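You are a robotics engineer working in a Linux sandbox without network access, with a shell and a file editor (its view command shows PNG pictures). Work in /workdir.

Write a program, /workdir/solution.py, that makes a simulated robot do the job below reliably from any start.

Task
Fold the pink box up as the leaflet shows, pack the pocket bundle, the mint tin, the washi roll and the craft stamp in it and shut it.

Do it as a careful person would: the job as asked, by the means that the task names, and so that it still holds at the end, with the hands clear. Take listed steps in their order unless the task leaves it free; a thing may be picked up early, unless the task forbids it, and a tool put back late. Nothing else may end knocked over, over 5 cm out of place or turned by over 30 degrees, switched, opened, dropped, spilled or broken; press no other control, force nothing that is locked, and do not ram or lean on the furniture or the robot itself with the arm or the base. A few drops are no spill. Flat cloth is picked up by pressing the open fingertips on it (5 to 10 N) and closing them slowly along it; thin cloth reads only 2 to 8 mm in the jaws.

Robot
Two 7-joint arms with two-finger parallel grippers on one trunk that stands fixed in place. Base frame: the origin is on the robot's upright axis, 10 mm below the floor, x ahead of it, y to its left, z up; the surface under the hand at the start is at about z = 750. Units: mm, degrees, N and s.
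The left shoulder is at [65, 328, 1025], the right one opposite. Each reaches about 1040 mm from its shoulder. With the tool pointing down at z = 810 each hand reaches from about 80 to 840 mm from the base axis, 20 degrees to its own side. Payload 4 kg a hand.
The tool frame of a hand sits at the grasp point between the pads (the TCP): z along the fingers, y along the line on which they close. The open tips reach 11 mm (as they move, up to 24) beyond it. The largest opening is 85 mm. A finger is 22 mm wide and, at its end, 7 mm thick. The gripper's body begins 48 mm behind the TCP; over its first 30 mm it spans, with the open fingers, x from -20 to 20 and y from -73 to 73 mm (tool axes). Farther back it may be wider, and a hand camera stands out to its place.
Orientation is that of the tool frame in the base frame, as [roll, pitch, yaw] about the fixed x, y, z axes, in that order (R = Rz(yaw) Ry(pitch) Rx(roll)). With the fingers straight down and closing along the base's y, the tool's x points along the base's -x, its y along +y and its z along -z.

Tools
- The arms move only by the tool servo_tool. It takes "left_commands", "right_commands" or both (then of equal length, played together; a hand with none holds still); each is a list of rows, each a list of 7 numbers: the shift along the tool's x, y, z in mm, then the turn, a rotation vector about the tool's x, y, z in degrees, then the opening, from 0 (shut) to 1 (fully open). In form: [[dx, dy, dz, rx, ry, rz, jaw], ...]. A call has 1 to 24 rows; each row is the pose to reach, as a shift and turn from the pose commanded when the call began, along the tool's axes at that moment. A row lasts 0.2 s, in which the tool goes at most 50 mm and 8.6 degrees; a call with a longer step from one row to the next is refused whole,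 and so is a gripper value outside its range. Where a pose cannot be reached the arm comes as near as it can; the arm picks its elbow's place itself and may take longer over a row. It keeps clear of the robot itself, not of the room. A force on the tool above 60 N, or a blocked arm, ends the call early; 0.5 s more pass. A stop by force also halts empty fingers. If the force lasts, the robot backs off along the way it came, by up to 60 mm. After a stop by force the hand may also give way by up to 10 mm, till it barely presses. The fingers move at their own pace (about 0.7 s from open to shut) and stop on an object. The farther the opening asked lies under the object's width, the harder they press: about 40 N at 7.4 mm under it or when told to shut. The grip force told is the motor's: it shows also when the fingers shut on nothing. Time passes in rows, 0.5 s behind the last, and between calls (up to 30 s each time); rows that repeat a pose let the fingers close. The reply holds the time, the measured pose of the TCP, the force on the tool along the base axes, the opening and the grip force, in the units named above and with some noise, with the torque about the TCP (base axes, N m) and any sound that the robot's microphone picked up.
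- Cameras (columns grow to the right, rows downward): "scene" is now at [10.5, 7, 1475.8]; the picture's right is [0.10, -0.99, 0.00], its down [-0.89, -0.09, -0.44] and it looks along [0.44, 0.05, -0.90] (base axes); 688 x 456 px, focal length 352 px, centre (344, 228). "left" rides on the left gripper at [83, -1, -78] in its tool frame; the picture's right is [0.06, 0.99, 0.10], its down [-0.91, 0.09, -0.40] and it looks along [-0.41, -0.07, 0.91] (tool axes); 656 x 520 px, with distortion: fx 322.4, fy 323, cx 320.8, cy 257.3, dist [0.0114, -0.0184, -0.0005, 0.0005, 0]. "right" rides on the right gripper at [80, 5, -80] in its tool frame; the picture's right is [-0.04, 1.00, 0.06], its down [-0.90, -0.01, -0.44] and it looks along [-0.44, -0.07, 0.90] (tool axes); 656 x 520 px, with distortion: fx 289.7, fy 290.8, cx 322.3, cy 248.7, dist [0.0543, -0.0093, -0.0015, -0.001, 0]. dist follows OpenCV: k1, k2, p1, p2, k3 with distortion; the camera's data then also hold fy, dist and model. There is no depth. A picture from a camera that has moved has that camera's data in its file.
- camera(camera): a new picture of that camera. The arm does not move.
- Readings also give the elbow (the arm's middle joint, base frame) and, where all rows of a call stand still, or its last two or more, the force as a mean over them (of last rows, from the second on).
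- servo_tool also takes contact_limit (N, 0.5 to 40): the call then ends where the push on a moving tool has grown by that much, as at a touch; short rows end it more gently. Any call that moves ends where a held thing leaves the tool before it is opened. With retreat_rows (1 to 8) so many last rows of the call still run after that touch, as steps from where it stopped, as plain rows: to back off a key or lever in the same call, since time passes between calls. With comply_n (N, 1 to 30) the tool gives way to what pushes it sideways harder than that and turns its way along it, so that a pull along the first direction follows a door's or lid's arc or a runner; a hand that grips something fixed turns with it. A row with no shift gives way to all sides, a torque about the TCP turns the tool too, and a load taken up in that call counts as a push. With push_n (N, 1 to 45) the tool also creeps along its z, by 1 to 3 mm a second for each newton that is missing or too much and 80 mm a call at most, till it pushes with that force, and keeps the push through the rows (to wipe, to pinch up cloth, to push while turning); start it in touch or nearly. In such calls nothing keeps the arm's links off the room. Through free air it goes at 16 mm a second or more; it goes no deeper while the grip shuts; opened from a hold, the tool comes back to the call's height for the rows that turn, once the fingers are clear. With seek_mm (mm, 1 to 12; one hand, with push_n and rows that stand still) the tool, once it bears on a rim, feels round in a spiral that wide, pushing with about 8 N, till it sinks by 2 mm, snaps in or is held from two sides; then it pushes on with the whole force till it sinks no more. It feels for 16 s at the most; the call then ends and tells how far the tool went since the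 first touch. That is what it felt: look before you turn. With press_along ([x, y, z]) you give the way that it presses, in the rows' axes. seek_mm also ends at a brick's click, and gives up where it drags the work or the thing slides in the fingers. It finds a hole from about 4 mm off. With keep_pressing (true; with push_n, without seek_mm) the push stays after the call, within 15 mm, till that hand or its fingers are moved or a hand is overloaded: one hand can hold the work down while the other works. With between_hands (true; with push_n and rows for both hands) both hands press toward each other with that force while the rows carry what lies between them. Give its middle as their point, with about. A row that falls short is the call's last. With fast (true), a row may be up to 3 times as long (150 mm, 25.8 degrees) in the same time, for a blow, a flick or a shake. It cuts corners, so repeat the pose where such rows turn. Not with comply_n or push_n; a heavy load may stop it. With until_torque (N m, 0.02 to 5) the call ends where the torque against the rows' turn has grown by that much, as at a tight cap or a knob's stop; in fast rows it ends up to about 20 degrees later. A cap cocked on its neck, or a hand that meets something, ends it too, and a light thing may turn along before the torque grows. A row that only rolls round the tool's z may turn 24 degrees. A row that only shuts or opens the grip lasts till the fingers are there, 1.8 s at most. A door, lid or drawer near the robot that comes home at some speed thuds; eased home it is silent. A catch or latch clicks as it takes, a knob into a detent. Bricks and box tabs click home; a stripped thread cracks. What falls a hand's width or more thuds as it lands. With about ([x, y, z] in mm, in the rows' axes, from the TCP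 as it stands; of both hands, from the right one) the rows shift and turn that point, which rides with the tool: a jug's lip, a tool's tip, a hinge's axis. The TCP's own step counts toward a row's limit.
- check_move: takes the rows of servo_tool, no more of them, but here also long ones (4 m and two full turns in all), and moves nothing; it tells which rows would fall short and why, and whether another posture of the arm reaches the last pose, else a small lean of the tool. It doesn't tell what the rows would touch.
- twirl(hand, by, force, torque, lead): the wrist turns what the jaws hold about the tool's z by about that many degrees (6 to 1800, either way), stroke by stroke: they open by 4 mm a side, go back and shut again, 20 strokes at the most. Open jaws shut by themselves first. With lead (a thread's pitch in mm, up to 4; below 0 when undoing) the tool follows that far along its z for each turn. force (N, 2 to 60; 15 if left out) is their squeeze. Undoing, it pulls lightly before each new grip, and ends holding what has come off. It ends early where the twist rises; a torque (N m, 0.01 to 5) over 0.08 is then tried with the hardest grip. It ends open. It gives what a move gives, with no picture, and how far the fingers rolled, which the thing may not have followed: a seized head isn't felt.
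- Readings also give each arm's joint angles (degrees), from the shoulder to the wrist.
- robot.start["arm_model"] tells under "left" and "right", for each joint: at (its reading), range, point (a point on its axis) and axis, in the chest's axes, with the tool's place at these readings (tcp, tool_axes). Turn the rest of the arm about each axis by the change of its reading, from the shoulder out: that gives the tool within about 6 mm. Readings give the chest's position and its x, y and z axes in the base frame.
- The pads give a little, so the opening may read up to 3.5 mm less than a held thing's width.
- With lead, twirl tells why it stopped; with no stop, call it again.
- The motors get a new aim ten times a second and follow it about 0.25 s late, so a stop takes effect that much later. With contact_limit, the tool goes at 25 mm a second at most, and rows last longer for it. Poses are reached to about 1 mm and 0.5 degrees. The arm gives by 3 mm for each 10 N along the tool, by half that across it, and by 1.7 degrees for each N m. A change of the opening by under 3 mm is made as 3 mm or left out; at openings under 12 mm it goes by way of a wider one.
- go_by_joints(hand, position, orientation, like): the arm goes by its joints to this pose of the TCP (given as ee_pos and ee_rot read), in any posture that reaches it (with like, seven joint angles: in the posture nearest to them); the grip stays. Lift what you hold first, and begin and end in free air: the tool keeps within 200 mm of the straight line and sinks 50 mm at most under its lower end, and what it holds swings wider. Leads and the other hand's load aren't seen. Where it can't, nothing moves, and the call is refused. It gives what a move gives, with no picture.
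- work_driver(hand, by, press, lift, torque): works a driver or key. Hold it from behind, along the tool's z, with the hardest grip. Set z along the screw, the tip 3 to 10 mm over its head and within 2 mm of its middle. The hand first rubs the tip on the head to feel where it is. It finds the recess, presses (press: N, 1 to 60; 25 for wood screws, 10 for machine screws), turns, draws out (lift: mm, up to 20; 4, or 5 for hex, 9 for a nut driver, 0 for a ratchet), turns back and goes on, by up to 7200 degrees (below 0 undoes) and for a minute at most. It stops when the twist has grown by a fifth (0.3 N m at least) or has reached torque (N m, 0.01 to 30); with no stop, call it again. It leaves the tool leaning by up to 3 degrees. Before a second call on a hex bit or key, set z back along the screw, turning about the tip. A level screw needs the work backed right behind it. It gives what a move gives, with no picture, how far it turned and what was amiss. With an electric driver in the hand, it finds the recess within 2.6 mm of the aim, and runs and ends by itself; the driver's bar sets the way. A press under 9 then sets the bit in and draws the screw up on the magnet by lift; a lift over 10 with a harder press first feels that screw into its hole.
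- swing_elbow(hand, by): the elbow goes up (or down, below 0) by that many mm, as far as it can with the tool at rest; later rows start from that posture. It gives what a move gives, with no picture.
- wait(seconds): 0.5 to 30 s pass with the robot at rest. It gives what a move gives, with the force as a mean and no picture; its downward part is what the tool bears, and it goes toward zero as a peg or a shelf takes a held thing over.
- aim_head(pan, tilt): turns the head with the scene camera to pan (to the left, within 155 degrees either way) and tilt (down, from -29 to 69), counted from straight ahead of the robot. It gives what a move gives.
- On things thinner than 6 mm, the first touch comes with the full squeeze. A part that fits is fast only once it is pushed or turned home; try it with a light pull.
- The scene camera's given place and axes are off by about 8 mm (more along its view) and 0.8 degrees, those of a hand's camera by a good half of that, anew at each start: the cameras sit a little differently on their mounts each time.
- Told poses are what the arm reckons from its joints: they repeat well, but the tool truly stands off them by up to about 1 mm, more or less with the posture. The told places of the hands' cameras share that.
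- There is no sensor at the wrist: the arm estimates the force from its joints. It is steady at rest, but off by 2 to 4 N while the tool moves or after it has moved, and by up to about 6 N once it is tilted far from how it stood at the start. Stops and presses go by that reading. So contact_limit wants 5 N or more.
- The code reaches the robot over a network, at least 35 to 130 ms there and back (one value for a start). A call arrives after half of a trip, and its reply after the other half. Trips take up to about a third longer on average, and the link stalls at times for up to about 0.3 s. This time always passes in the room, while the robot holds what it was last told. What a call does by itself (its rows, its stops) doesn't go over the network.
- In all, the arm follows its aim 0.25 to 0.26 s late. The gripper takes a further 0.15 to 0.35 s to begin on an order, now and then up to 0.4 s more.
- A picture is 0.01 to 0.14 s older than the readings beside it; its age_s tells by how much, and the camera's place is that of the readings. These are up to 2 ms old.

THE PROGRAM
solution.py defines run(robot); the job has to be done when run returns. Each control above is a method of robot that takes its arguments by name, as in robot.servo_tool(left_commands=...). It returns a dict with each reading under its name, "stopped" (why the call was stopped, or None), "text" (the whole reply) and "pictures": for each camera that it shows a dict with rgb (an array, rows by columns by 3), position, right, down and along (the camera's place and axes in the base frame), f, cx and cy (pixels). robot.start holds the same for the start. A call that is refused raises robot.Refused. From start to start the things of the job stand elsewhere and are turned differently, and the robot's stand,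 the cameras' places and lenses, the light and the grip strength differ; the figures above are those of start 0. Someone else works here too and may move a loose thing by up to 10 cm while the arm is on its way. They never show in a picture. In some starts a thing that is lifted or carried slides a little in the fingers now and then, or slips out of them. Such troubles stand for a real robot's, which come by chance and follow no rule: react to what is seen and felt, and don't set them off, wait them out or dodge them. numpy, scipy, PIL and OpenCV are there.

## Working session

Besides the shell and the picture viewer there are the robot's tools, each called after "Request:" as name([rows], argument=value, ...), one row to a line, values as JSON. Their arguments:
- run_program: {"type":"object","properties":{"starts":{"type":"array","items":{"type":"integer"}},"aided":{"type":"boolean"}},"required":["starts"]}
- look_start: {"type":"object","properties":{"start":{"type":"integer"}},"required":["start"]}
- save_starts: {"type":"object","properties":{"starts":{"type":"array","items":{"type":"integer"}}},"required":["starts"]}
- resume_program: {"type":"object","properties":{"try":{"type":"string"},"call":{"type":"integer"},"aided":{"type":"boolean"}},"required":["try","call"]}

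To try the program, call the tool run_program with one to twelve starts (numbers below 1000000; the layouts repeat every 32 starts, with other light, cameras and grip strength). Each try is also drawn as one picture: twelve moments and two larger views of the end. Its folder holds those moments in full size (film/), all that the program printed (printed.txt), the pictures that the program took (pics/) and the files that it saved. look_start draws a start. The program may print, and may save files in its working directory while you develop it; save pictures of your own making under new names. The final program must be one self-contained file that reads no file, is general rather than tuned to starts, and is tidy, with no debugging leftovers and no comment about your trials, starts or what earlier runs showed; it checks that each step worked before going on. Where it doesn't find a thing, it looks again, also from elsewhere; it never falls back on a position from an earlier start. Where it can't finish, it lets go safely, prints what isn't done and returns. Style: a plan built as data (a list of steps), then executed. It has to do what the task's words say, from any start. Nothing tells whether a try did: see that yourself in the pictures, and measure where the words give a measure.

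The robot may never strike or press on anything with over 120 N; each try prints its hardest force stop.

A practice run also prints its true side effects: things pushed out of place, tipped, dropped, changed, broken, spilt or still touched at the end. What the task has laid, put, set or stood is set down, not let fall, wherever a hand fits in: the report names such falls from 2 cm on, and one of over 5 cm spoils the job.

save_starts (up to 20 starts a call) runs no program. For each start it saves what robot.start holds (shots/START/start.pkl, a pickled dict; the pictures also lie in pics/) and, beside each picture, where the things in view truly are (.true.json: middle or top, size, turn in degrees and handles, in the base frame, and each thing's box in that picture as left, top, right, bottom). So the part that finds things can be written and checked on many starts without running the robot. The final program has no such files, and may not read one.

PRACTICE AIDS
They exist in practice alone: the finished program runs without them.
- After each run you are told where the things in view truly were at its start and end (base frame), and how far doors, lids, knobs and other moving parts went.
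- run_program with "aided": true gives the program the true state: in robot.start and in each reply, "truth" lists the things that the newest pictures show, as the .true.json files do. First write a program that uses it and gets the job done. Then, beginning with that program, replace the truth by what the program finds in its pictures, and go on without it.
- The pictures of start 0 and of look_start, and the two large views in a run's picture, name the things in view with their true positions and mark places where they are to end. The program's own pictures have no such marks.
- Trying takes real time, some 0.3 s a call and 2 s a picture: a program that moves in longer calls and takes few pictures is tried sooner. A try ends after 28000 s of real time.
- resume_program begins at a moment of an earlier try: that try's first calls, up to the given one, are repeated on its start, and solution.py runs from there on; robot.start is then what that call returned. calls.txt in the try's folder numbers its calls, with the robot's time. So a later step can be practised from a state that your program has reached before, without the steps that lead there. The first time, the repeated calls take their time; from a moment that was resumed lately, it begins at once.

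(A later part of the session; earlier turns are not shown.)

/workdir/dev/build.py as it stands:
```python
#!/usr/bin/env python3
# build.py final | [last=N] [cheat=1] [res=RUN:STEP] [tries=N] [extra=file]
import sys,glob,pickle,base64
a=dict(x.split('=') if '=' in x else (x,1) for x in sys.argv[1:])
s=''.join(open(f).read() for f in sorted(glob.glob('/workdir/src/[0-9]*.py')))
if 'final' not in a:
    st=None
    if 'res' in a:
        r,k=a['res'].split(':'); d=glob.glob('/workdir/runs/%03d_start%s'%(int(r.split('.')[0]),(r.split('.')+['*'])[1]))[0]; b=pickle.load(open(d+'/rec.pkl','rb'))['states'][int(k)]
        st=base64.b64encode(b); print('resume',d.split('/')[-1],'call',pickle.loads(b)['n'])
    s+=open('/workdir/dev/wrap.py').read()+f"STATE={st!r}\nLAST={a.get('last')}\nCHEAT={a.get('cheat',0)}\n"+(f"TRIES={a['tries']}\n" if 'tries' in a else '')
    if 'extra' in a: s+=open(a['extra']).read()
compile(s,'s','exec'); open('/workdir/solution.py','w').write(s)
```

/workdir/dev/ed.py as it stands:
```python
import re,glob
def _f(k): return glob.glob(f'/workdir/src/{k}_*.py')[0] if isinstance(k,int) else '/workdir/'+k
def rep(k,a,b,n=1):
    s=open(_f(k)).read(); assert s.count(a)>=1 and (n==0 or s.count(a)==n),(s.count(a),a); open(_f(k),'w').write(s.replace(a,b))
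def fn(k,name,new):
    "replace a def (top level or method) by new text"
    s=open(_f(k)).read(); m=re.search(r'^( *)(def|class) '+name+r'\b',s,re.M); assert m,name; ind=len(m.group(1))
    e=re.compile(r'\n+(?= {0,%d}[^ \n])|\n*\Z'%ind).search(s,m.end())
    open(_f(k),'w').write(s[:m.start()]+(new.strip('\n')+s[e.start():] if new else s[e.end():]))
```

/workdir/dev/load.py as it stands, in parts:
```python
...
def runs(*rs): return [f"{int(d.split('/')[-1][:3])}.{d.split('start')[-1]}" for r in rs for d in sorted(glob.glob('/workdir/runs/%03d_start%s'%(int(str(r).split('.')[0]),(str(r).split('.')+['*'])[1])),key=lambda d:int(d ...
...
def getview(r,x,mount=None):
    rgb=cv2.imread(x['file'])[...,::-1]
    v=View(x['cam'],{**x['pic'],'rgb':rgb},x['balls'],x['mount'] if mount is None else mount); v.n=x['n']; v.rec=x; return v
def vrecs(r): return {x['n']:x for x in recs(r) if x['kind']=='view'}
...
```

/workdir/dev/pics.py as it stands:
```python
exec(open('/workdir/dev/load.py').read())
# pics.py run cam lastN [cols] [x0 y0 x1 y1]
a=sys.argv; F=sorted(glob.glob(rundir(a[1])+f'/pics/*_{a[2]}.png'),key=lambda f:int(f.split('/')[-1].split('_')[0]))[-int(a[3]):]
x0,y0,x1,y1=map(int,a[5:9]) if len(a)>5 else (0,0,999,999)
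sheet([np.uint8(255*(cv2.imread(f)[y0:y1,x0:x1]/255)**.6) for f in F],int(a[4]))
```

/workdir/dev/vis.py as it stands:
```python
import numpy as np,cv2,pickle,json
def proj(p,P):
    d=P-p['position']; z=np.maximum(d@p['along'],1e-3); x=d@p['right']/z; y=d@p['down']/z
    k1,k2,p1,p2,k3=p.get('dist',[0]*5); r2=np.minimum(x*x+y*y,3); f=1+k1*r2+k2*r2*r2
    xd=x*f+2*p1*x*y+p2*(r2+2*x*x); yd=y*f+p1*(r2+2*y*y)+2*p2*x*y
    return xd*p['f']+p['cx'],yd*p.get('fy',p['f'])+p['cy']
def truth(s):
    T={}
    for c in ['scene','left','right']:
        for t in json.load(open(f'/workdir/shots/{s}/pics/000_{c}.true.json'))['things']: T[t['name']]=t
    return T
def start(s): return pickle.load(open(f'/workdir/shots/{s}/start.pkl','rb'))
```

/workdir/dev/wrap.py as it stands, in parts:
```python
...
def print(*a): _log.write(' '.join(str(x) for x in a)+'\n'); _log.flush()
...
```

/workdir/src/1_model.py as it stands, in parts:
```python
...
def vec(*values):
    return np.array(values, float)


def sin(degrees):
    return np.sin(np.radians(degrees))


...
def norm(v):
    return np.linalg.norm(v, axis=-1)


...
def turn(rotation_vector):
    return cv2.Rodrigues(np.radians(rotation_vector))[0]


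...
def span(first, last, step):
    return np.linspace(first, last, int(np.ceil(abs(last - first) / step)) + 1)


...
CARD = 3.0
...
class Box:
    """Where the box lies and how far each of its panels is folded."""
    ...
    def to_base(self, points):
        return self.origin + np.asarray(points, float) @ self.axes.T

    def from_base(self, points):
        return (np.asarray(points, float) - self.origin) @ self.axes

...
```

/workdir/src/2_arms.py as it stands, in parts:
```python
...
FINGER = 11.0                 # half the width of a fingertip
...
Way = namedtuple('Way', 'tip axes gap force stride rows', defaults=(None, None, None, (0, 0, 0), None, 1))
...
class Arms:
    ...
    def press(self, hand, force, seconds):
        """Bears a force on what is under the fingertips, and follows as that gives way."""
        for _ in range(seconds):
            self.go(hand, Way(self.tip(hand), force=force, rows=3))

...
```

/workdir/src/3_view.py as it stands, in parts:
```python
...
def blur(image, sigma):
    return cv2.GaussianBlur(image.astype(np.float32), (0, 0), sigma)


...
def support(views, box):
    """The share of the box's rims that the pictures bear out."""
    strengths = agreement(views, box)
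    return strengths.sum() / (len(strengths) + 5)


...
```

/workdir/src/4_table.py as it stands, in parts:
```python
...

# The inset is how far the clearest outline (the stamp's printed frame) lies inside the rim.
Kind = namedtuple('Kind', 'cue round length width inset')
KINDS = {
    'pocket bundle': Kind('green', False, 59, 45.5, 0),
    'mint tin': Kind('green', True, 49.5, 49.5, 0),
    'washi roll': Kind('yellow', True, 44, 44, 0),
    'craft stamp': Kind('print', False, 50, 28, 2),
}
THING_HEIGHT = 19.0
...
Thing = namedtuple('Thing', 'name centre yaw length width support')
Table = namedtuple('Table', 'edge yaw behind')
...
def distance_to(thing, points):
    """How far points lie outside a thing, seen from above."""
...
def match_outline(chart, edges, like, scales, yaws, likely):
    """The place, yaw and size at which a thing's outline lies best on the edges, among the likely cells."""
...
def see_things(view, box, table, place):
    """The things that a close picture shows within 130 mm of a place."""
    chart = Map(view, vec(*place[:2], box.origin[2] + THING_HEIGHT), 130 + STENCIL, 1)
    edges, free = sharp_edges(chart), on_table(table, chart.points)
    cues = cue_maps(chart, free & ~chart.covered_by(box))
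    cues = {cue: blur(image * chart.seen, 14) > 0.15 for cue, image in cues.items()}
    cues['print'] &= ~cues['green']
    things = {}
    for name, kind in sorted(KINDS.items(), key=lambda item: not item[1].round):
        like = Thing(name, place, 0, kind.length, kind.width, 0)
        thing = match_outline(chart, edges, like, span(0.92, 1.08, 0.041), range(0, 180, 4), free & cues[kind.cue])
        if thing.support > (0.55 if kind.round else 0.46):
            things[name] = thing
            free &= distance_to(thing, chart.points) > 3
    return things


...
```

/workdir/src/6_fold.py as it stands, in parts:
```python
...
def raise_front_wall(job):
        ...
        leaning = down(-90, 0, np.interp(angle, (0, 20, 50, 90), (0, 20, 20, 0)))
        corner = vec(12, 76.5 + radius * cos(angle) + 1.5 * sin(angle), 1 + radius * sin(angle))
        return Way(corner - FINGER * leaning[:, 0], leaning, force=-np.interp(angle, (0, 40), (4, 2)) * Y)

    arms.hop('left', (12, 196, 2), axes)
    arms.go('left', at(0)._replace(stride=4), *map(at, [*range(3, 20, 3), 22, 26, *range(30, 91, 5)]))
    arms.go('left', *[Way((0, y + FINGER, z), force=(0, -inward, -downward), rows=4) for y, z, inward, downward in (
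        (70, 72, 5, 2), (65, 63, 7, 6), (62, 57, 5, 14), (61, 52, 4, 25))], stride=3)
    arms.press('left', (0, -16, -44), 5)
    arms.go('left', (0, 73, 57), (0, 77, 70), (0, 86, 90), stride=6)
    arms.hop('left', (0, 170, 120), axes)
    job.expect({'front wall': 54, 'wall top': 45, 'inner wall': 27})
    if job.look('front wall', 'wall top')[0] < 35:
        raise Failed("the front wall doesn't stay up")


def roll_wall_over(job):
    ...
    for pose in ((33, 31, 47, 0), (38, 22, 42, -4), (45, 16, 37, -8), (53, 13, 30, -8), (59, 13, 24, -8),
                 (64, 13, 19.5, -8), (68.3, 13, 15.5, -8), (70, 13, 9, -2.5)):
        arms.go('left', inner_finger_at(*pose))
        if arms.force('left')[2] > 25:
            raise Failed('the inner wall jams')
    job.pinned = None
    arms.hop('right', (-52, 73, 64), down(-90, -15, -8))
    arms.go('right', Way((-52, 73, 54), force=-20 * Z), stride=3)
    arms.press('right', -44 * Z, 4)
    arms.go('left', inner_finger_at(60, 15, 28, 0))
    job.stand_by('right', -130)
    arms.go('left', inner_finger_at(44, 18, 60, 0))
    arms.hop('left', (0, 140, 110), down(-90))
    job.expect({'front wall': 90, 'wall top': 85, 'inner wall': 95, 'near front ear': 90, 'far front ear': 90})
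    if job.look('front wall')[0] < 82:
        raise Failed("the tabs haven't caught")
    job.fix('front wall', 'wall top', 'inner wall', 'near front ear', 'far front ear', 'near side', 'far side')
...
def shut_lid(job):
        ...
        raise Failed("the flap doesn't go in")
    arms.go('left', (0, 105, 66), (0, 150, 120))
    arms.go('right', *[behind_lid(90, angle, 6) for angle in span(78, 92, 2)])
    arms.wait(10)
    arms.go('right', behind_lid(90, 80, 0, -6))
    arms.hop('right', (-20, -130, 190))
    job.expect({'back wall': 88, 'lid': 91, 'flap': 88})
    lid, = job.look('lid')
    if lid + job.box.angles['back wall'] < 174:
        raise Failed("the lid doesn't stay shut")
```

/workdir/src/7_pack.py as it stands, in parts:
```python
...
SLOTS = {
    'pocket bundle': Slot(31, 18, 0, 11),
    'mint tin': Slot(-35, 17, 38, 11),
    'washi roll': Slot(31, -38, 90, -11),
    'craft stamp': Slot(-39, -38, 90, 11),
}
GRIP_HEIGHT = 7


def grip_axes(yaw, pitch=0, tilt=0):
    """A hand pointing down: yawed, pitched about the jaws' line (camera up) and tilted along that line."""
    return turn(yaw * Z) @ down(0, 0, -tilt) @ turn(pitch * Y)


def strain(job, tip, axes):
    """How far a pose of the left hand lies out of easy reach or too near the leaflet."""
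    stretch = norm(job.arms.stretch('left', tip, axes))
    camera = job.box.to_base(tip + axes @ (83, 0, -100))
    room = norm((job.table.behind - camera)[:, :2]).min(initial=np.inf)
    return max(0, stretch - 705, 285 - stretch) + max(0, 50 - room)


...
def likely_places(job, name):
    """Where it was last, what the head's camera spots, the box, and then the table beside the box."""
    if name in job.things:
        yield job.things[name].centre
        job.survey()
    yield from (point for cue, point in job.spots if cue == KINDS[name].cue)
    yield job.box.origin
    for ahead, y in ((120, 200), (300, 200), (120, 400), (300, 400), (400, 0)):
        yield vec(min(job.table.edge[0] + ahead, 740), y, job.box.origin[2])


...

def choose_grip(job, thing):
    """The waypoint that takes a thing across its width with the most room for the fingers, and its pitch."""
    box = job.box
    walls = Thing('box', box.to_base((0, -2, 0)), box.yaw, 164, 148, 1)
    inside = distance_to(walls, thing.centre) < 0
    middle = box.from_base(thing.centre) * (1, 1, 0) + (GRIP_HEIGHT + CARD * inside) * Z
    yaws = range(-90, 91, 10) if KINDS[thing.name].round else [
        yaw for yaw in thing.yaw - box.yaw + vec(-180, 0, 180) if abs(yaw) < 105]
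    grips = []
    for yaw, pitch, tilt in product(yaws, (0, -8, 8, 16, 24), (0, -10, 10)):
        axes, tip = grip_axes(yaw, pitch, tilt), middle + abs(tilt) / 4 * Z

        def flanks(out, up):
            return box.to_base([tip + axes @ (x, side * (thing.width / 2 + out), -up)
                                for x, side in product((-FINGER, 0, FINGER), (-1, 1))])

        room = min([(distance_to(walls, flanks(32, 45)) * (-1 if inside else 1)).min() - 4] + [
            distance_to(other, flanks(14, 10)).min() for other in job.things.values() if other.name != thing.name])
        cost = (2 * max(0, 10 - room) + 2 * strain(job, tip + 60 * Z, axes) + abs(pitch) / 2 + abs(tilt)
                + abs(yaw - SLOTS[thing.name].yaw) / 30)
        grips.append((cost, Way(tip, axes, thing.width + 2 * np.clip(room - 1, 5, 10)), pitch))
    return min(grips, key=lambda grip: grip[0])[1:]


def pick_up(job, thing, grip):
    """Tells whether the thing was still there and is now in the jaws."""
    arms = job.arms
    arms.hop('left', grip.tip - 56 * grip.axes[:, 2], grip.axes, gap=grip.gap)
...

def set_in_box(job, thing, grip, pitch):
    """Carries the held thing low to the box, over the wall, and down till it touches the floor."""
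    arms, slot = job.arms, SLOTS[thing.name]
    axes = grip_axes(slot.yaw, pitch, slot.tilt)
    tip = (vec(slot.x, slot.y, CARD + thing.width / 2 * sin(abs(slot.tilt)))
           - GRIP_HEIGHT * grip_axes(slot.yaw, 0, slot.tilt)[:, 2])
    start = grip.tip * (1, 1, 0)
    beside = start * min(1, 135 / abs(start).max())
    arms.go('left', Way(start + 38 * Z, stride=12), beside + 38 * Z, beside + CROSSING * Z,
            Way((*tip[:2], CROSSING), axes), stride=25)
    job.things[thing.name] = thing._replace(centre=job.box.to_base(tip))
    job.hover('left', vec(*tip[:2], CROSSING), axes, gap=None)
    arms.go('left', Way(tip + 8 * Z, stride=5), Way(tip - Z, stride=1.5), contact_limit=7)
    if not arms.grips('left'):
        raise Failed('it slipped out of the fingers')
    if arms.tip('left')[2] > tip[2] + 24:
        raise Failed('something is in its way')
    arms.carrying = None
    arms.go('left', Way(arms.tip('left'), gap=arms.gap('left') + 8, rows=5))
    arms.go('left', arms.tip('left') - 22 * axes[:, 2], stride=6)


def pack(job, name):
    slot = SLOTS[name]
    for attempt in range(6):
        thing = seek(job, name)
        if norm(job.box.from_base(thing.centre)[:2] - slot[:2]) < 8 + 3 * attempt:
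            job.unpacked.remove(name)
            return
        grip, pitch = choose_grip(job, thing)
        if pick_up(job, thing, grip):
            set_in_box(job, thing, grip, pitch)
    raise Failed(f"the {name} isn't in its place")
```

```bash
cd /workdir; dev/L 59 19 24; cat dev/load.py
```

```text
== 19 survey #360 t=628 [517,-52,731]-0.4 s0.99 e[1.6,-0.2,-0.1,-0.4] 
    .361 l[-139.5,421.8,338.4] F[-3,-1,-2] r[-134.3,-317.7,337.7] F[-1,-0,-0] 
  look #362 t=634 [517,-52,731]-0.4 s0.99 e[1.8,0.0,-0.1,-0.4] 
done: look for the things
== 20 pack pocket bundle #362 t=634 [517,-52,731]-0.4 s0.99 e[1.8,0.0,-0.1,-0.4] 
    .363 l[-20.4,206.2,115.0] F[-3,-1,-1] 
  thing #364 at [38,205] tin 0.80[1,1] roll 0.82[-0,-1]
    .365 l[74.6,161.5,115.7] F[-0,0,0] 
  thing #366 at [134,161] tin 0.77[2,-0] roll 0.79[1,-1] bundle 0.59[1,-1] stamp 0.69[-0,1]
    .367 l[117.2,164.8,64.0] F[-1,-1,0] g58.4 
    .369 l[118.8,162.3,13.4] F[-2,-2,8] g58.7  stamp[142,225,13]117/tilt7
    .370 l[117.9,163.0,10.1] F[-0,-3,3] g44.9  stamp[139,228,10]122
    .371 l[31.0,16.8,73.7] F[-0,-1,-1] g44.9  bundle[28,17,73]179/tilt11
    .372 l[31.8,16.9,74.0] F[-1,0,0] g44.9 
  look #374 t=658 [516,-52,731]-0.1 s0.99 e[0.8,0.1,-0.1,-0.1] 
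    .375 l[31.2,17.5,73.9] F[-0,-0,-2] g44.9 
    .376 l[31.8,16.6,16.9] F[-2,1,2] g44.9  bundle[29,17,16]180/tilt11
    .377 l[32.6,17.0,17.2] F[0,-0,-1] g53.1  bundle[29,17,12]180
    .378 l[32.9,13.5,39.8] F[-1,-0,-1] g53.1 
    .379 l[-27.5,15.9,114.5] F[-0,1,0] 
  thing #380 at [32,16] bundle 0.69[1,0]
done: pack the pocket bundle
== 21 pack mint tin #380 t=669 [516,-52,731]-0.1 s0.99 e[0.8,0.3,-0.1,-0.1] 
    .381 l[-24.6,204.1,114.7] F[-1,-2,-1] 
  thing #382 at [34,204] tin 0.80[1,-0] roll 0.83[-0,-1]
    .383 l[34.6,204.1,62.9] F[-2,1,-0] g69.6 
    .385 l[34.6,203.9,6.5] F[-1,-3,-1] g69.6 
    .386 l[34.2,203.9,7.7] F[0,0,-3] g49.5  tin[34,204,16]-9
    .387 l[-33.4,16.4,72.6] F[-2,-2,-2] g49.5  tin[-33,15,80]-10/tilt11
    .388 l[-32.5,15.7,73.0] F[-1,-2,-2] g49.5 
  look #390 t=690 [517,-52,731]-0.2 s0.98 e[1.6,0.4,-0.1,-0.2] 
    .391 l[-33.3,15.5,72.8] F[-0,-1,-2] g49.5 
    .392 l[-32.8,15.6,14.0] F[0,-1,-1] g49.5  tin[-33,14,22]-10/tilt11
    .393 l[-31.5,15.5,14.2] F[-1,-1,-1] g58.1  tin[-34,15,14]-9
    .394 l[-28.1,12.1,36.6] F[-0,-1,-2] g58.1 
    .395 l[-94.7,15.9,115.5] F[-1,-1,-0] 
  thing #396 at [-35,16] stamp 0.46[-130,-210]
    .397 l[-138.4,421.9,338.6] F[-0,-0,-2] r[-135.3,-317.3,337.7] F[-0,1,0] 
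  look #398 t=706 [517,-52,731]-0.5 s0.98 e[2.0,0.0,-0.1,-0.5] 
    .399 l[-59.6,-0.1,114.5] F[-2,-1,-1] 
  thing #400 at [0,0] tin 0.76[-2,-0] bundle 0.53[-2,-0]
    .401 l[-95.5,14.5,115.0] F[-0,-1,-0] 
  thing #402 at [-36,15] stamp 0.48[-130,-210]
    .403 l[-86.5,252.3,115.0] F[-1,-1,-3] 
  thing #404 at [-27,252]
    .405 l[94.2,253.9,114.9] F[-0,-2,0] 
  thing #406 at [153,253] roll 0.63[9,-1] stamp 0.71[-1,1]
    .407 l[-88.1,452.4,114.7] F[-1,-0,-1] 
  thing #408 at [-29,452]
    .409 l[91.6,453.6,114.4] F[-2,-0,-0] 
  thing #410 at [151,453]
    .411 l[170.7,84.0,115.2] F[-3,-3,-2] 
  thing #412 at [223,54]
pack the mint tin: the mint tin isn't seen
    .413 l[171.6,83.8,130.6] F[-1,-1,-1] 
    .414 r[-134.0,-316.5,336.6] F[-1,0,1] 
NOT DONE: pack the mint tin; pack the washi roll; pack the craft stamp; shut the lid
== end #414 t=744 [517,-52,731]-0.5 s0.98 e[1.8,-0.0,-0.1,-0.5] floor=0/0 front wall=90/89 wall top=90/91 inner wall=90/88 back wall=41/43 lid=3/0 flap=75/76 near side=90
import glob,sys,time,pickle,json,os
for f in sorted(glob.glob('/workdir/src/[0-9]*.py')): exec(compile(open(f).read(),f,'exec'))
sys.path.insert(0,'/workdir/dev')
from vis import truth,start
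np.set_printoptions(precision=1,suppress=True,linewidth=170)
_S=start(3)
class Stub: pass
def arms_of(reading,box=None,model=None):
    r=Stub(); r.start={'arm_model':model or _S['arm_model'],**reading}; return Arms(r,box or Box())
def draw(view,box,scale=2,reach=2):
    im=cv2.resize(view.picture['rgb'][...,::-1].copy(),None,fx=scale,fy=scale,interpolation=cv2.INTER_CUBIC)
    m=match_rims(view,box,reach)
    if m is None: return im
    A,T=stacked_frames(box); px=view.project(np.einsum('nij,nj->ni',A[m.panel],m.point)+T[m.panel])
    for p,s in zip(px,m.strength): cv2.circle(im,tuple(int(round(x)) for x in (p+.5)*scale-.5),1,(0,255,0) if s>.6 else (255,0,0),-1)
    return im
def runs(*rs): return [f"{int(d.split('/')[-1][:3])}.{d.split('start')[-1]}" for r in rs for d in sorted(glob.glob('/workdir/runs/%03d_start%s'%(int(str(r).split('.')[0]),(str(r).split('.')+['*'])[1])),key=lambda d:int(d.split('start')[-1]))]
def rundir(r): r=runs(r)[0].split('.'); return f'/workdir/runs/{int(r[0]):03d}_start{r[1]}'
def recs(r):
    R=pickle.load(open(rundir(r)+'/rec.pkl','rb'))['rec']; F=sorted(glob.glob(rundir(r)+'/pics/*.png'),key=lambda f:int(f.split('/')[-1].split('_')[0])); V=[x for x in R if x['kind']=='view']
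    assert len(F)>=len(V),(len(F),len(V))
    for x,f in zip(V,F[-len(V):]): assert x['cam'] in f; x['file']=f
    return R
def getview(r,x,mount=None):
    rgb=cv2.imread(x['file'])[...,::-1]
    v=View(x['cam'],{**x['pic'],'rgb':rgb},x['balls'],x['mount'] if mount is None else mount); v.n=x['n']; v.rec=x; return v
def vrecs(r): return {x['n']:x for x in recs(r) if x['kind']=='view'}
def sheet(ims,cols,f='/workdir/v/a.png'):
    H=max(i.shape[0] for i in ims);W=max(i.shape[1] for i in ims); M=np.zeros((-(-len(ims)//cols)*H,cols*W,3),'u1')
    for k,i in enumerate(ims): M[k//cols*H:k//cols*H+i.shape[0],k%cols*W:k%cols*W+i.shape[1]]=i
    cv2.imwrite(f,M)
def edge_res(V,box,D):
    A,T=stacked_frames(box)
    for m in match_all(V,box,3):
        px=m.view.project(np.einsum('nij,nj->ni',A[m.panel],m.point)+T[m.panel]); r=((m.pixel-px)*m.across).sum(1)/((m.slack-.5)/.6)
        for k,p,x,s in zip(m.panel,m.point,r,m.strength):
            i=np.argmin(norm((RIM_POINT-p)[:,:2])+99*(RIM_PANEL!=k)); o=RIM_OUT[i]
            if s>.6: D.setdefault((list(PANELS)[k].replace('near ','').replace('far ',''),round(float(o[0]*np.sign(p[0])),2)+0,round(float(o[1]),2)+0),[]).append(x)
    return D
```

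```bash
cd /workdir && python3 dev/pics.py 59 left 16 4; python3 -c "
import cv2; a=cv2.imread('/workdir/v/a.png'); print(a.shape)"
```

```text
(2080, 2624, 3)
```

View /workdir/v/a.png

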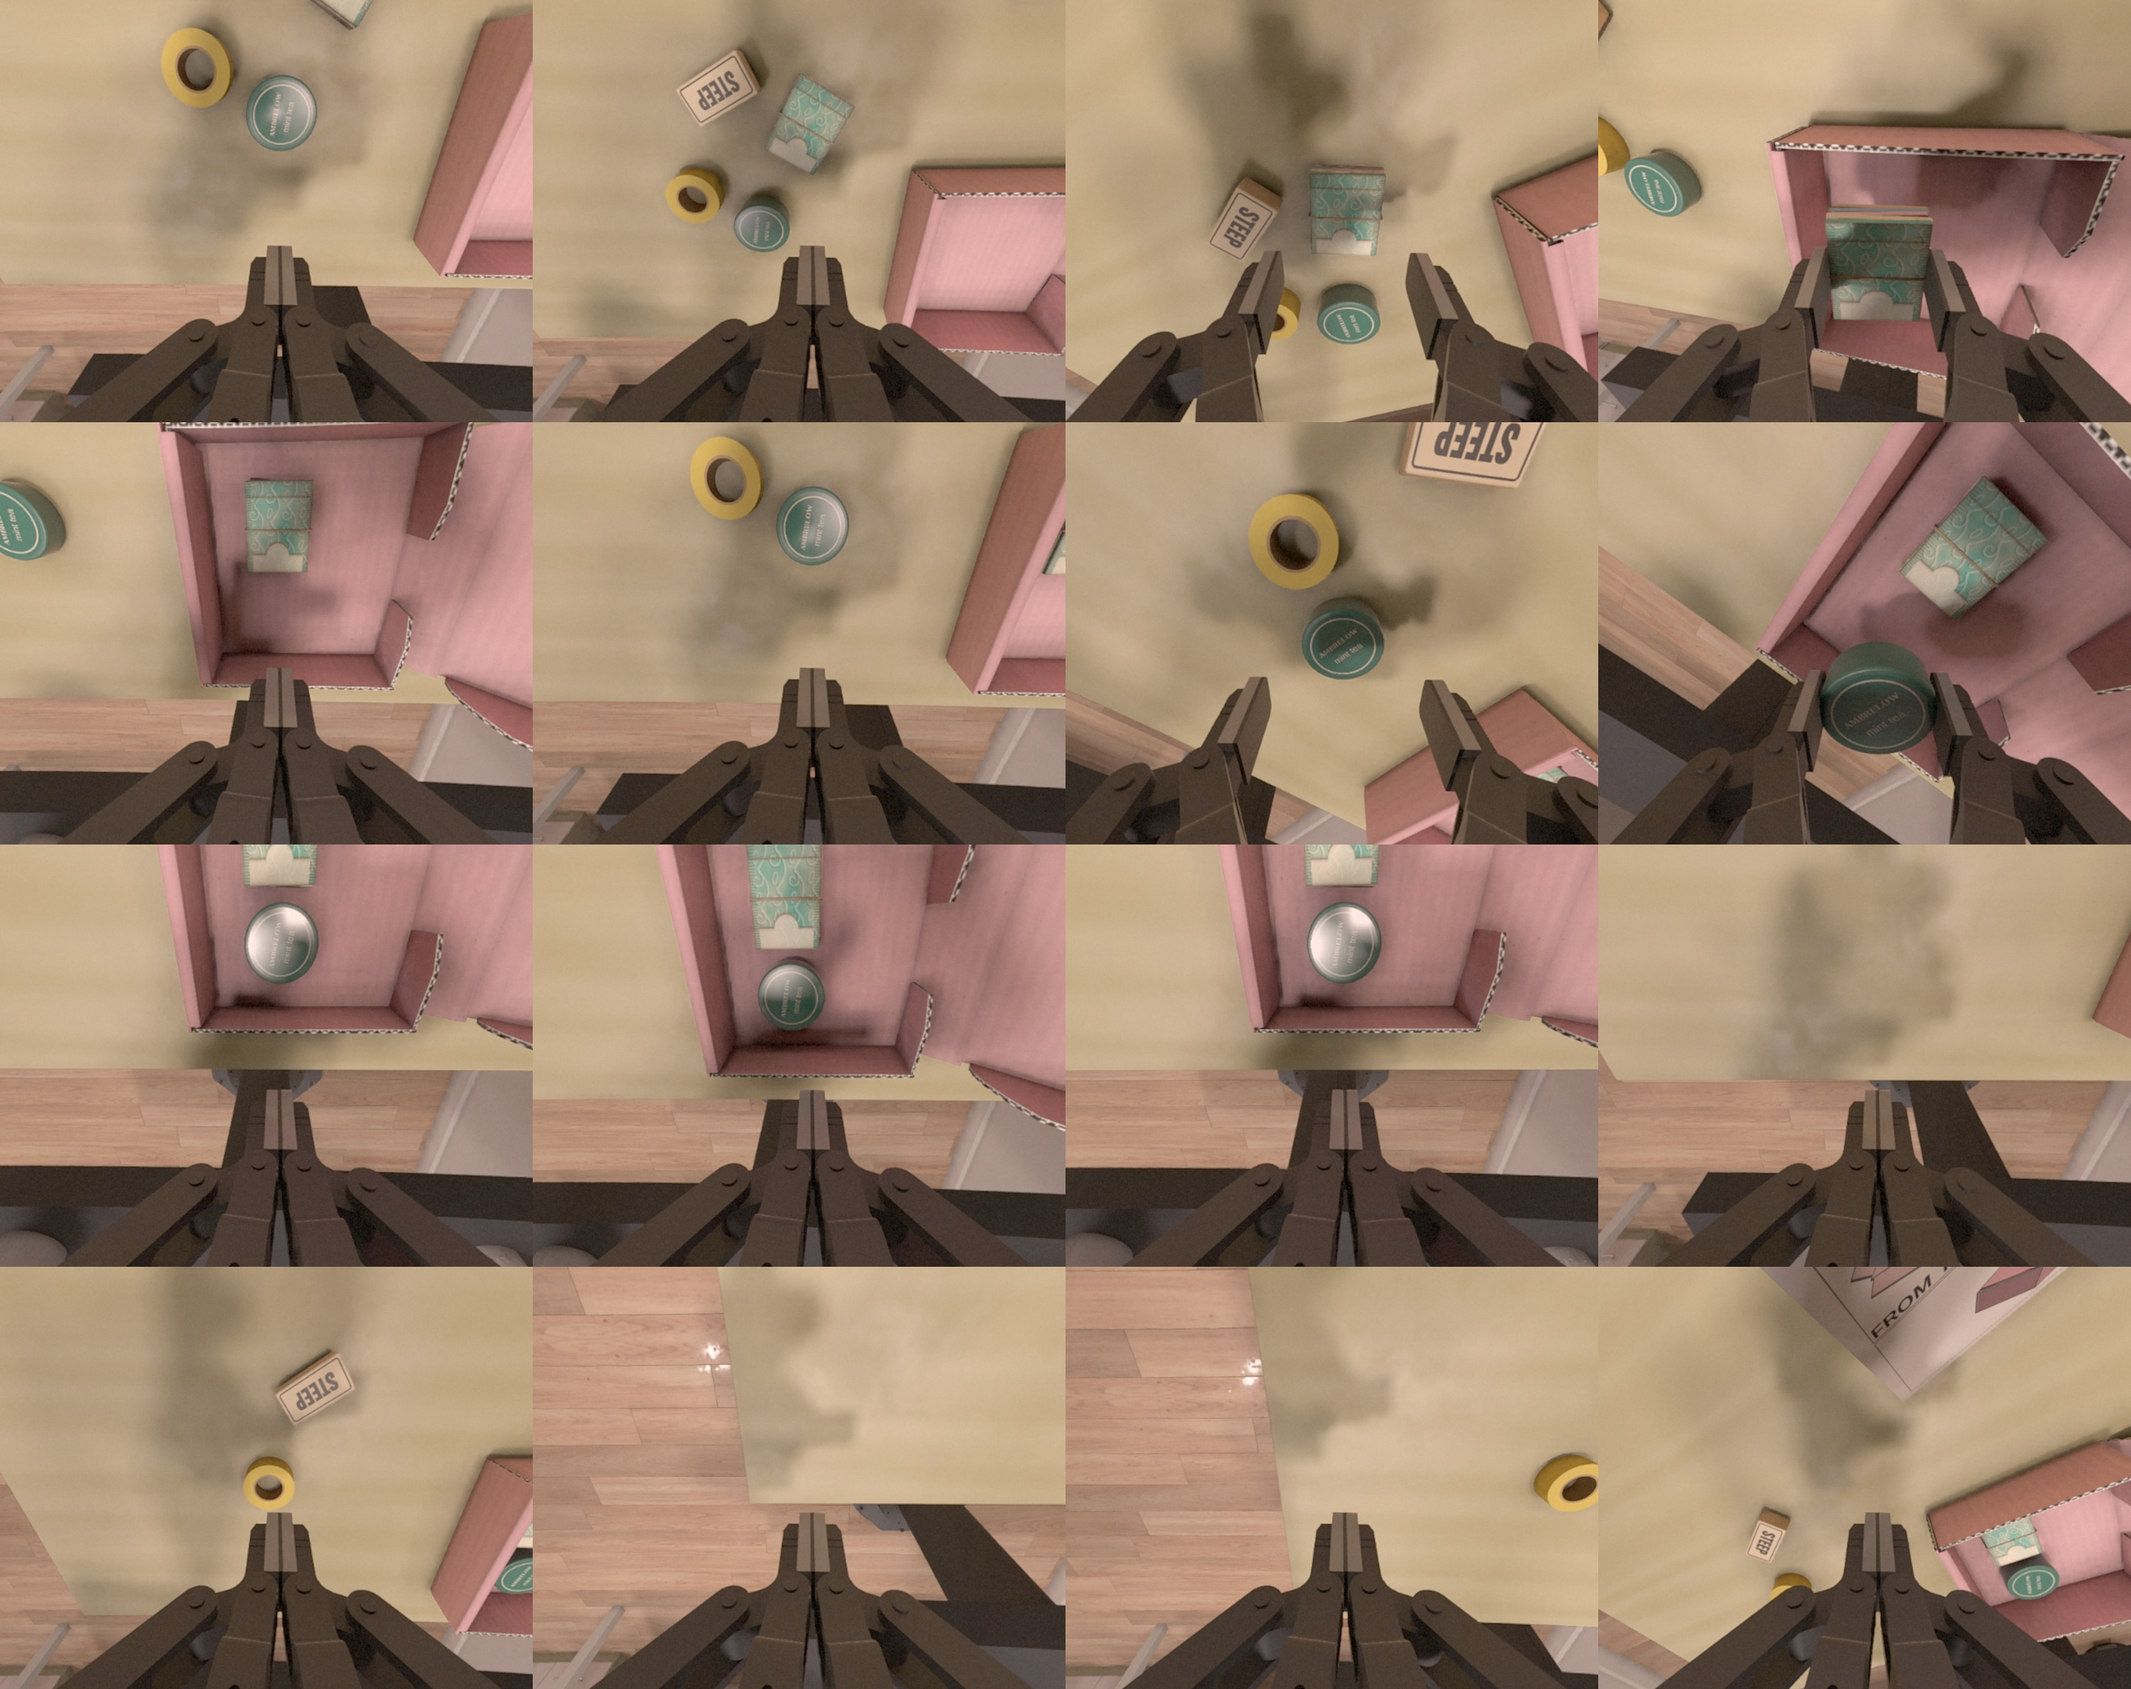

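```bash
cd /workdir && cat > /tmp/e.py <<'EOF'
exec(open('/workdir/dev/ed.py').read())
rep(6,"arms.press('left', (0, -16, -44), 5)","arms.press('left', (0, -5, -36), 5)")
rep(6,"arms.press('right', -44 * Z, 4)","arms.press('right', -36 * Z, 3)")
rep(4,'''# The inset is how far the clearest outline (the stamp's printed frame) lies inside the rim.
Kind = namedtuple('Kind', 'cue round length width inset')
KINDS = {
    'pocket bundle': Kind('green', False, 59, 45.5, 0),
    'mint tin': Kind('green', True, 49.5, 49.5, 0),
    'washi roll': Kind('yellow', True, 44, 44, 0),
    'craft stamp': Kind('print', False, 50, 28, 2),
}''','''# The inset is how far the clearest outline (the stamp's printed frame) lies inside the rim.
Kind = namedtuple('Kind', 'cue round length width inset least_support')
KINDS = {
    'pocket bundle': Kind('green', False, 59, 45.5, 0, 0.44),
    'mint tin': Kind('green', True, 49.5, 49.5, 0, 0.55),
    'washi roll': Kind('yellow', True, 44, 44, 0, 0.55),
    'craft stamp': Kind('print', False, 50, 28, 2, 0.52),
}''')
rep(4,'''    cues = {cue: blur(image * chart.seen, 14) > 0.15 for cue, image in cues.items()}
    cues['print'] &= ~cues['green']
    things = {}
    for name, kind in sorted(KINDS.items(), key=lambda item: not item[1].round):
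        like = Thing(name, place, 0, kind.length, kind.width, 0)
        thing = match_outline(chart, edges, like, span(0.92, 1.08, 0.041), range(0, 180, 4), free & cues[kind.cue])
        if thing.support > (0.55 if kind.round else 0.46):
''','''    green, yellow, printed = (blur(image * chart.seen, 14) > 0.15 for image in cues.values())
    things = {}
    # The tin's lid may glare white, so it is known by its shape.
    for name, likely in (('washi roll', yellow), ('mint tin', ~yellow), ('pocket bundle', green),
                         ('craft stamp', printed & ~green)):
        kind = KINDS[name]
        like = Thing(name, place, 0, kind.length, kind.width, 0)
        thing = match_outline(chart, edges, like, span(0.92, 1.08, 0.041), range(0, 180, 4), free & likely)
        if thing.support > kind.least_support:
''')
rep(7,'''    yield from (point for cue, point in job.spots if cue == KINDS[name].cue)
''','''    yield from (point for _, point in sorted(job.spots, key=lambda spot: spot[0] != KINDS[name].cue))
''')
fn(7,'choose_grip','''
def choose_grip(job, thing):
    """The grip across a thing's width that leaves the fingers the most room."""
    box = job.box
    walls = Thing('box', box.to_base((0, -2, 0)), box.yaw, 164, 148, 1)
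    inside = distance_to(walls, thing.centre) < 0
    middle = box.from_base(thing.centre) * (1, 1, 0) + (GRIP_HEIGHT + CARD * inside) * Z
    if KINDS[thing.name].round:
        yaws, shifts = range(-90, 91, 10), (0,)
    else:
        yaws, shifts = [yaw for yaw in thing.yaw - box.yaw + vec(-180, 0, 180) if abs(yaw) < 105], (0, -10, 10)
    grips = []
    for yaw, shift, pitch, tilt in product(yaws, shifts, (0, -8, 8, 16, 24), (0, -10, 10)):
        axes = grip_axes(yaw, pitch, tilt)
        tip = middle + turn(yaw * Z) @ (shift, 0, abs(tilt) / 4)

        def flanks(out, up):
            return box.to_base([tip + axes @ (x, side * (thing.width / 2 + out), -up)
                                for x, side in product((-FINGER, 0, FINGER), (-1, 1))])

        room = min([(distance_to(walls, flanks(32, 45)) * (-1 if inside else 1)).min() - 4] + [
            distance_to(other, flanks(16, 12)).min() for other in job.things.values() if other.name != thing.name])
        cost = (2 * max(0, 10 - room) + 2 * strain(job, tip + 60 * Z, axes) + abs(pitch) / 2 + abs(tilt)
                + abs(shift) / 2 + abs(yaw - SLOTS[thing.name].yaw) / 30)
        grips.append(Grip(cost, Way(tip, axes, thing.width + 2 * np.clip(room - 2, 4.5, 10)), pitch, shift))
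    return min(grips, key=lambda grip: grip.cost)
''')
rep(7,"GRIP_HEIGHT = 7\n","Grip = namedtuple('Grip', 'cost way pitch shift')\nGRIP_HEIGHT = 7\n")
rep(7,"def set_in_box(job, thing, grip, pitch):","def set_in_box(job, thing, grip):")
rep(7,'''    axes = grip_axes(slot.yaw, pitch, slot.tilt)
    tip = (vec(slot.x, slot.y, CARD + thing.width / 2 * sin(abs(slot.tilt)))
           - GRIP_HEIGHT * grip_axes(slot.yaw, 0, slot.tilt)[:, 2])
    start = grip.tip * (1, 1, 0)
''','''    axes = grip_axes(slot.yaw, grip.pitch, slot.tilt)
    tip = (vec(slot.x, slot.y, CARD + thing.width / 2 * sin(abs(slot.tilt)))
           + grip_axes(slot.yaw, 0, slot.tilt) @ (grip.shift, 0, -GRIP_HEIGHT))
    start = grip.way.tip * (1, 1, 0)
''')
rep(7,'''        grip, pitch = choose_grip(job, thing)
        if pick_up(job, thing, grip):
            set_in_box(job, thing, grip, pitch)
''','''        grip = choose_grip(job, thing)
        if pick_up(job, thing, grip.way):
            set_in_box(job, thing, grip)
''')
rep(6,'''    if lid + job.box.angles['back wall'] < 174:
''','''    if lid + job.box.angles['back wall'] < 174 or support(job.views, job.box) < 0.8:
''')
EOF
python3 /tmp/e.py && cat > dev/things.py <<'EOF'
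exec(open('/workdir/dev/load.py').read())
# things.py RUN... : rerun see_things on the recorded close views
for r in runs(*sys.argv[1:]):
    for n,x in vrecs(r).items():
        if 'place' not in x: continue
        v=getview(r,x); b=Box(**x['box']); f=see_things(v,b,Table(*x['table']),x['place']); T=x['T']
        print(r,n,*[f"{k.split()[1]} {t.support:.2f}"+(f" e{norm((t.centre-T[k]['centre'])[:2]):.0f}" if k in T else '') for k,t in f.items()],
              *[f"MISS {k}" for k in KINDS if k in T and k not in f and norm((x['place']-T[k]['centre'])[:2])<40])
EOF
python3 dev/things.py 59; sed -n 120,279p src/3_view.py; dev/build.py
```

```text
59.1 364 roll 0.82 e1 tin 0.80 e1
59.1 366 roll 0.79 e1 tin 0.77 e2 bundle 0.59 e1 stamp 0.69 e1
59.1 380 bundle 0.69 e1
59.1 382 roll 0.83 e1 tin 0.80 e1
59.1 396 tin 0.80 e1
59.1 400 tin 0.76 e2 bundle 0.53 e2
59.1 402 tin 0.80 e1
59.1 404
59.1 406 roll 0.63 e9 stamp 0.71 e1
59.1 408
59.1 410
59.1 412
            for point in np.linspace(a, b, max(3, int(norm(b - a) / spacing) + 1))[1:-1]:
                if point[1] > 175 and 24 < abs(point[0]) < 66:
                    continue          # the inner wall's tabs
                cut = not any(within(other.outline, (point + out)[None])[0] for other in joined)
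                marks.append((index, (*point, CARD / 2), (*out, 0), cut))
    return [np.array(column) for column in zip(*marks)]


RIM_PANEL, RIM_POINT, RIM_OUT, RIM_CUT = mark_rims()
Matches = namedtuple('Matches', 'view panel point pixel across strength slack')


def stacked_frames(box):
    return [np.array(part) for part in zip(*box.frames().values())]


def card_depth(frames, eye, points):
    """How far the rays from the eye through these points go before they meet card."""
    rays, depth = unit(points - eye), np.full(len(points), np.inf)
    for panel, axes, shift in zip(PANELS.values(), *frames):
        start, along = (eye - shift) @ axes, rays @ axes
        distance = (CARD / 2 - start[2]) / np.where(abs(along[:, 2]) < 1e-6, 1e-6, along[:, 2])
        hit = (distance > 0) & within(panel.outline, start + along * distance[:, None])
        depth = np.where(hit, np.minimum(depth, distance), depth)
    return depth


def match_rims(view, box, reach, chosen=slice(None)):
    """Looks for the box's rims within reach (mm) of where they should show.

    Against the table a rim is a drop in pink or red; against more card, a cut is a grey stripe.
    """
    frames = stacked_frames(box)
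    panel, flat = RIM_PANEL[chosen], RIM_POINT[chosen]
    axes = frames[0][panel]
    point = np.einsum('nij,nj->ni', axes, flat) + frames[1][panel]
    out, face = np.einsum('nij,nj->ni', axes, RIM_OUT[chosen]), axes[:, :, 2]
    ray, depth = unit(point - view.position), norm(point - view.position)
    along = np.cross(face, out)
    aside = unit(np.cross(ray, along))
    aside *= np.where((aside * out).sum(1) < 0, -1, 1)[:, None]
    pixel = view.project(point)
    across = unit(view.project(point + along) - pixel)[:, ::-1] * (1, -1)
    scale = ((view.project(point + aside) - pixel) * across).sum(1)
    across, scale = across * np.sign(scale)[:, None], np.maximum(abs(scale), 0.05)

    facing = -(ray * out).sum(1)
    stripe = CARD * np.maximum(facing, 0) * scale * RIM_CUT[chosen]
    probe = aside * ((stripe + 2.5) / scale)[:, None]
    before, inner, outer, beyond = card_depth(
        frames, view.position, np.vstack([point + k * probe for k in (0, -1, 1, 2.2)])).reshape(4, -1)
    on_card = np.isfinite(outer)
    usable = ((before > depth - 4) & np.isfinite(inner) & view.sees(point) & (abs((ray * along).sum(1)) < 0.9)
              & np.where(on_card, (stripe > 0.7) & (outer > depth + 12), np.isinf(beyond)))
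    if not usable.any():
        return None
    # The drop shows at the face toward the camera, or a little way into the rim where that is in view.
    toward = -np.sign((ray * face).sum(1))
    lift = toward * np.select([on_card, facing < 0, RIM_CUT[chosen]], [0, 1.5, 0.6], -1.5)
    pixel, flat = view.project(point + face * lift[:, None]), flat + Z * lift[:, None]
    panel, flat, pixel, across, scale, stripe, on_card = (
        part[usable] for part in (panel, flat, pixel, across, scale, stripe, on_card))

    step = np.maximum(0.5, stripe / 4)
    limit = np.minimum((reach * scale + 1) / step, 60)
    ticks = np.arange(-int(limit.max()) - 9, int(limit.max()) + 10)
    line = pixel[:, None] + (across * step[:, None])[:, None] * ticks[:, None]
    pink, red = view.sample(view.pink, line), view.sample(view.red, line)
    drop = np.hypot(*[np.minimum(np.gradient(cv2.GaussianBlur(profile, (19, 1), 3), axis=1), 0)
                      for profile in (pink, red)])
    red = cv2.GaussianBlur(red, (7, 1), 1)
    dip = np.minimum(np.roll(red, 6, 1), np.roll(red, -6, 1)) - red
    response = np.where(on_card[:, None], dip / np.clip(0.06 * stripe, 0.07, 0.22)[:, None], drop / 0.018)
    best = np.argmax(np.where(abs(ticks) <= limit[:, None], response, -np.inf), 1)
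    left, peak, right = (response[np.arange(len(best)), best + k] for k in (-1, 0, 1))
    offset = ticks[best] + np.clip((right - left) / np.maximum(4 * peak - 2 * left - 2 * right, 1e-6), -1, 1)
    return Matches(view, panel, flat, pixel + across * (offset * step)[:, None], across,
                   np.clip(peak, 0, 1), 0.5 + 0.6 * scale)


def match_all(views, box, reach, chosen=slice(None)):
    return [m for m in (match_rims(view, box, reach, chosen) for view in views) if m is not None]


def agreement(views, box, chosen=slice(None)):
    """For each rim point in view, how well (0 to 1) the pictures bear it out."""
    return np.concatenate([m.strength for m in match_all(views, box, 1, chosen)] + [[]])


def support(views, box):
    """The share of the box's rims that the pictures bear out."""
    strengths = agreement(views, box)
    return strengths.sum() / (len(strengths) + 5)


def rims_of(name):
    """Which rim points belong to a panel or to the panels that hang on it."""
    def hangs(other):
        return other is not None and (other == name or hangs(PANELS[other].parent))

    return np.array([hangs(other) for other in PANELS])[RIM_PANEL]


def scan_hinge(views, box, name, angles):
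    """The box with this panel at the angle that the pictures bear out best."""
    rims = rims_of(name)
    return max((box.folded({name: angle}) for angle in angles),
               key=lambda trial: (agreement(views, trial, rims) - 0.4).sum())


def fit_box(views, box, loose=(), reaches=(10, 4, 2), mounts=None, height_slack=0.0):
    """Fits the box's place and its loose panels to the rims; with mounts, also those cameras."""
    cameras = list(mounts or ())
    slack = vec(30, 30, height_slack, 10, *[8] * len(loose), *[s for name in cameras for s in MOUNT_SLACK[name]])
    first = 4 + len(loose)
    state = np.zeros(len(slack))
    state[first:] = vec(*[value for name in cameras for value in mounts[name]]) / slack[first:]

    def apply(state):
        change = state * slack
        for name, mount in zip(cameras, change[first:].reshape(-1, 6)):
            mounts[name] = mount
        for view in views:
            if view.camera in cameras:
                view.remount(mounts[view.camera])
        angles = {name: box.angles[name] + more for name, more in zip(loose, change[4:])}
        return Box(box.origin + change[:3], box.yaw + change[3], {**box.angles, **angles})

    def misses(state, matches):
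        axes, shift = stacked_frames(apply(state))
        parts = [3 * state]
        for m in matches:
            shown = m.view.project(np.einsum('nij,nj->ni', axes[m.panel], m.point) + shift[m.panel])
            miss = ((shown - m.pixel) * m.across).sum(1) / m.slack * (m.strength > 0.6)
            parts.append(np.sign(miss) * np.sqrt(np.log1p(miss ** 2)))
        return np.concatenate(parts)

    for reach in reaches:
        matches = match_all(views, apply(state), reach)
        state = least_squares(misses, state, args=(matches,), max_nfev=15, ftol=1e-4).x
    return apply(state)


def search_box(view, box, radius, yaws):
    """The place and yaw at which the box's silhouette covers the pink in the picture best."""
    chart = Map(view, box.origin, radius + 330, 4)
    table = np.median(chart.pink[chart.seen & (norm(chart.points - box.origin) < 400)])
    pink = np.where(chart.seen, np.clip(chart.pink - table, 0, 0.5), np.float32(0.15))
    margin = radius // 4
    best, found = -np.inf, box
    for yaw in box.yaw + np.asarray(yaws):
        inside = chart.covered_by(Box(box.origin, yaw, box.angles))
        around = chart.grown(inside, 25) & ~inside
        stencil = np.float32(inside / inside.sum() - around / around.sum())[margin:-margin, margin:-margin]
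        _, score, _, (column, row) = cv2.minMaxLoc(cv2.matchTemplate(pink, stencil, cv2.TM_CCORR))
        if score > best:
            best, found = score, Box(box.origin + 4 * vec(row - margin, column - margin, 0), yaw, box.angles)
    return found
```

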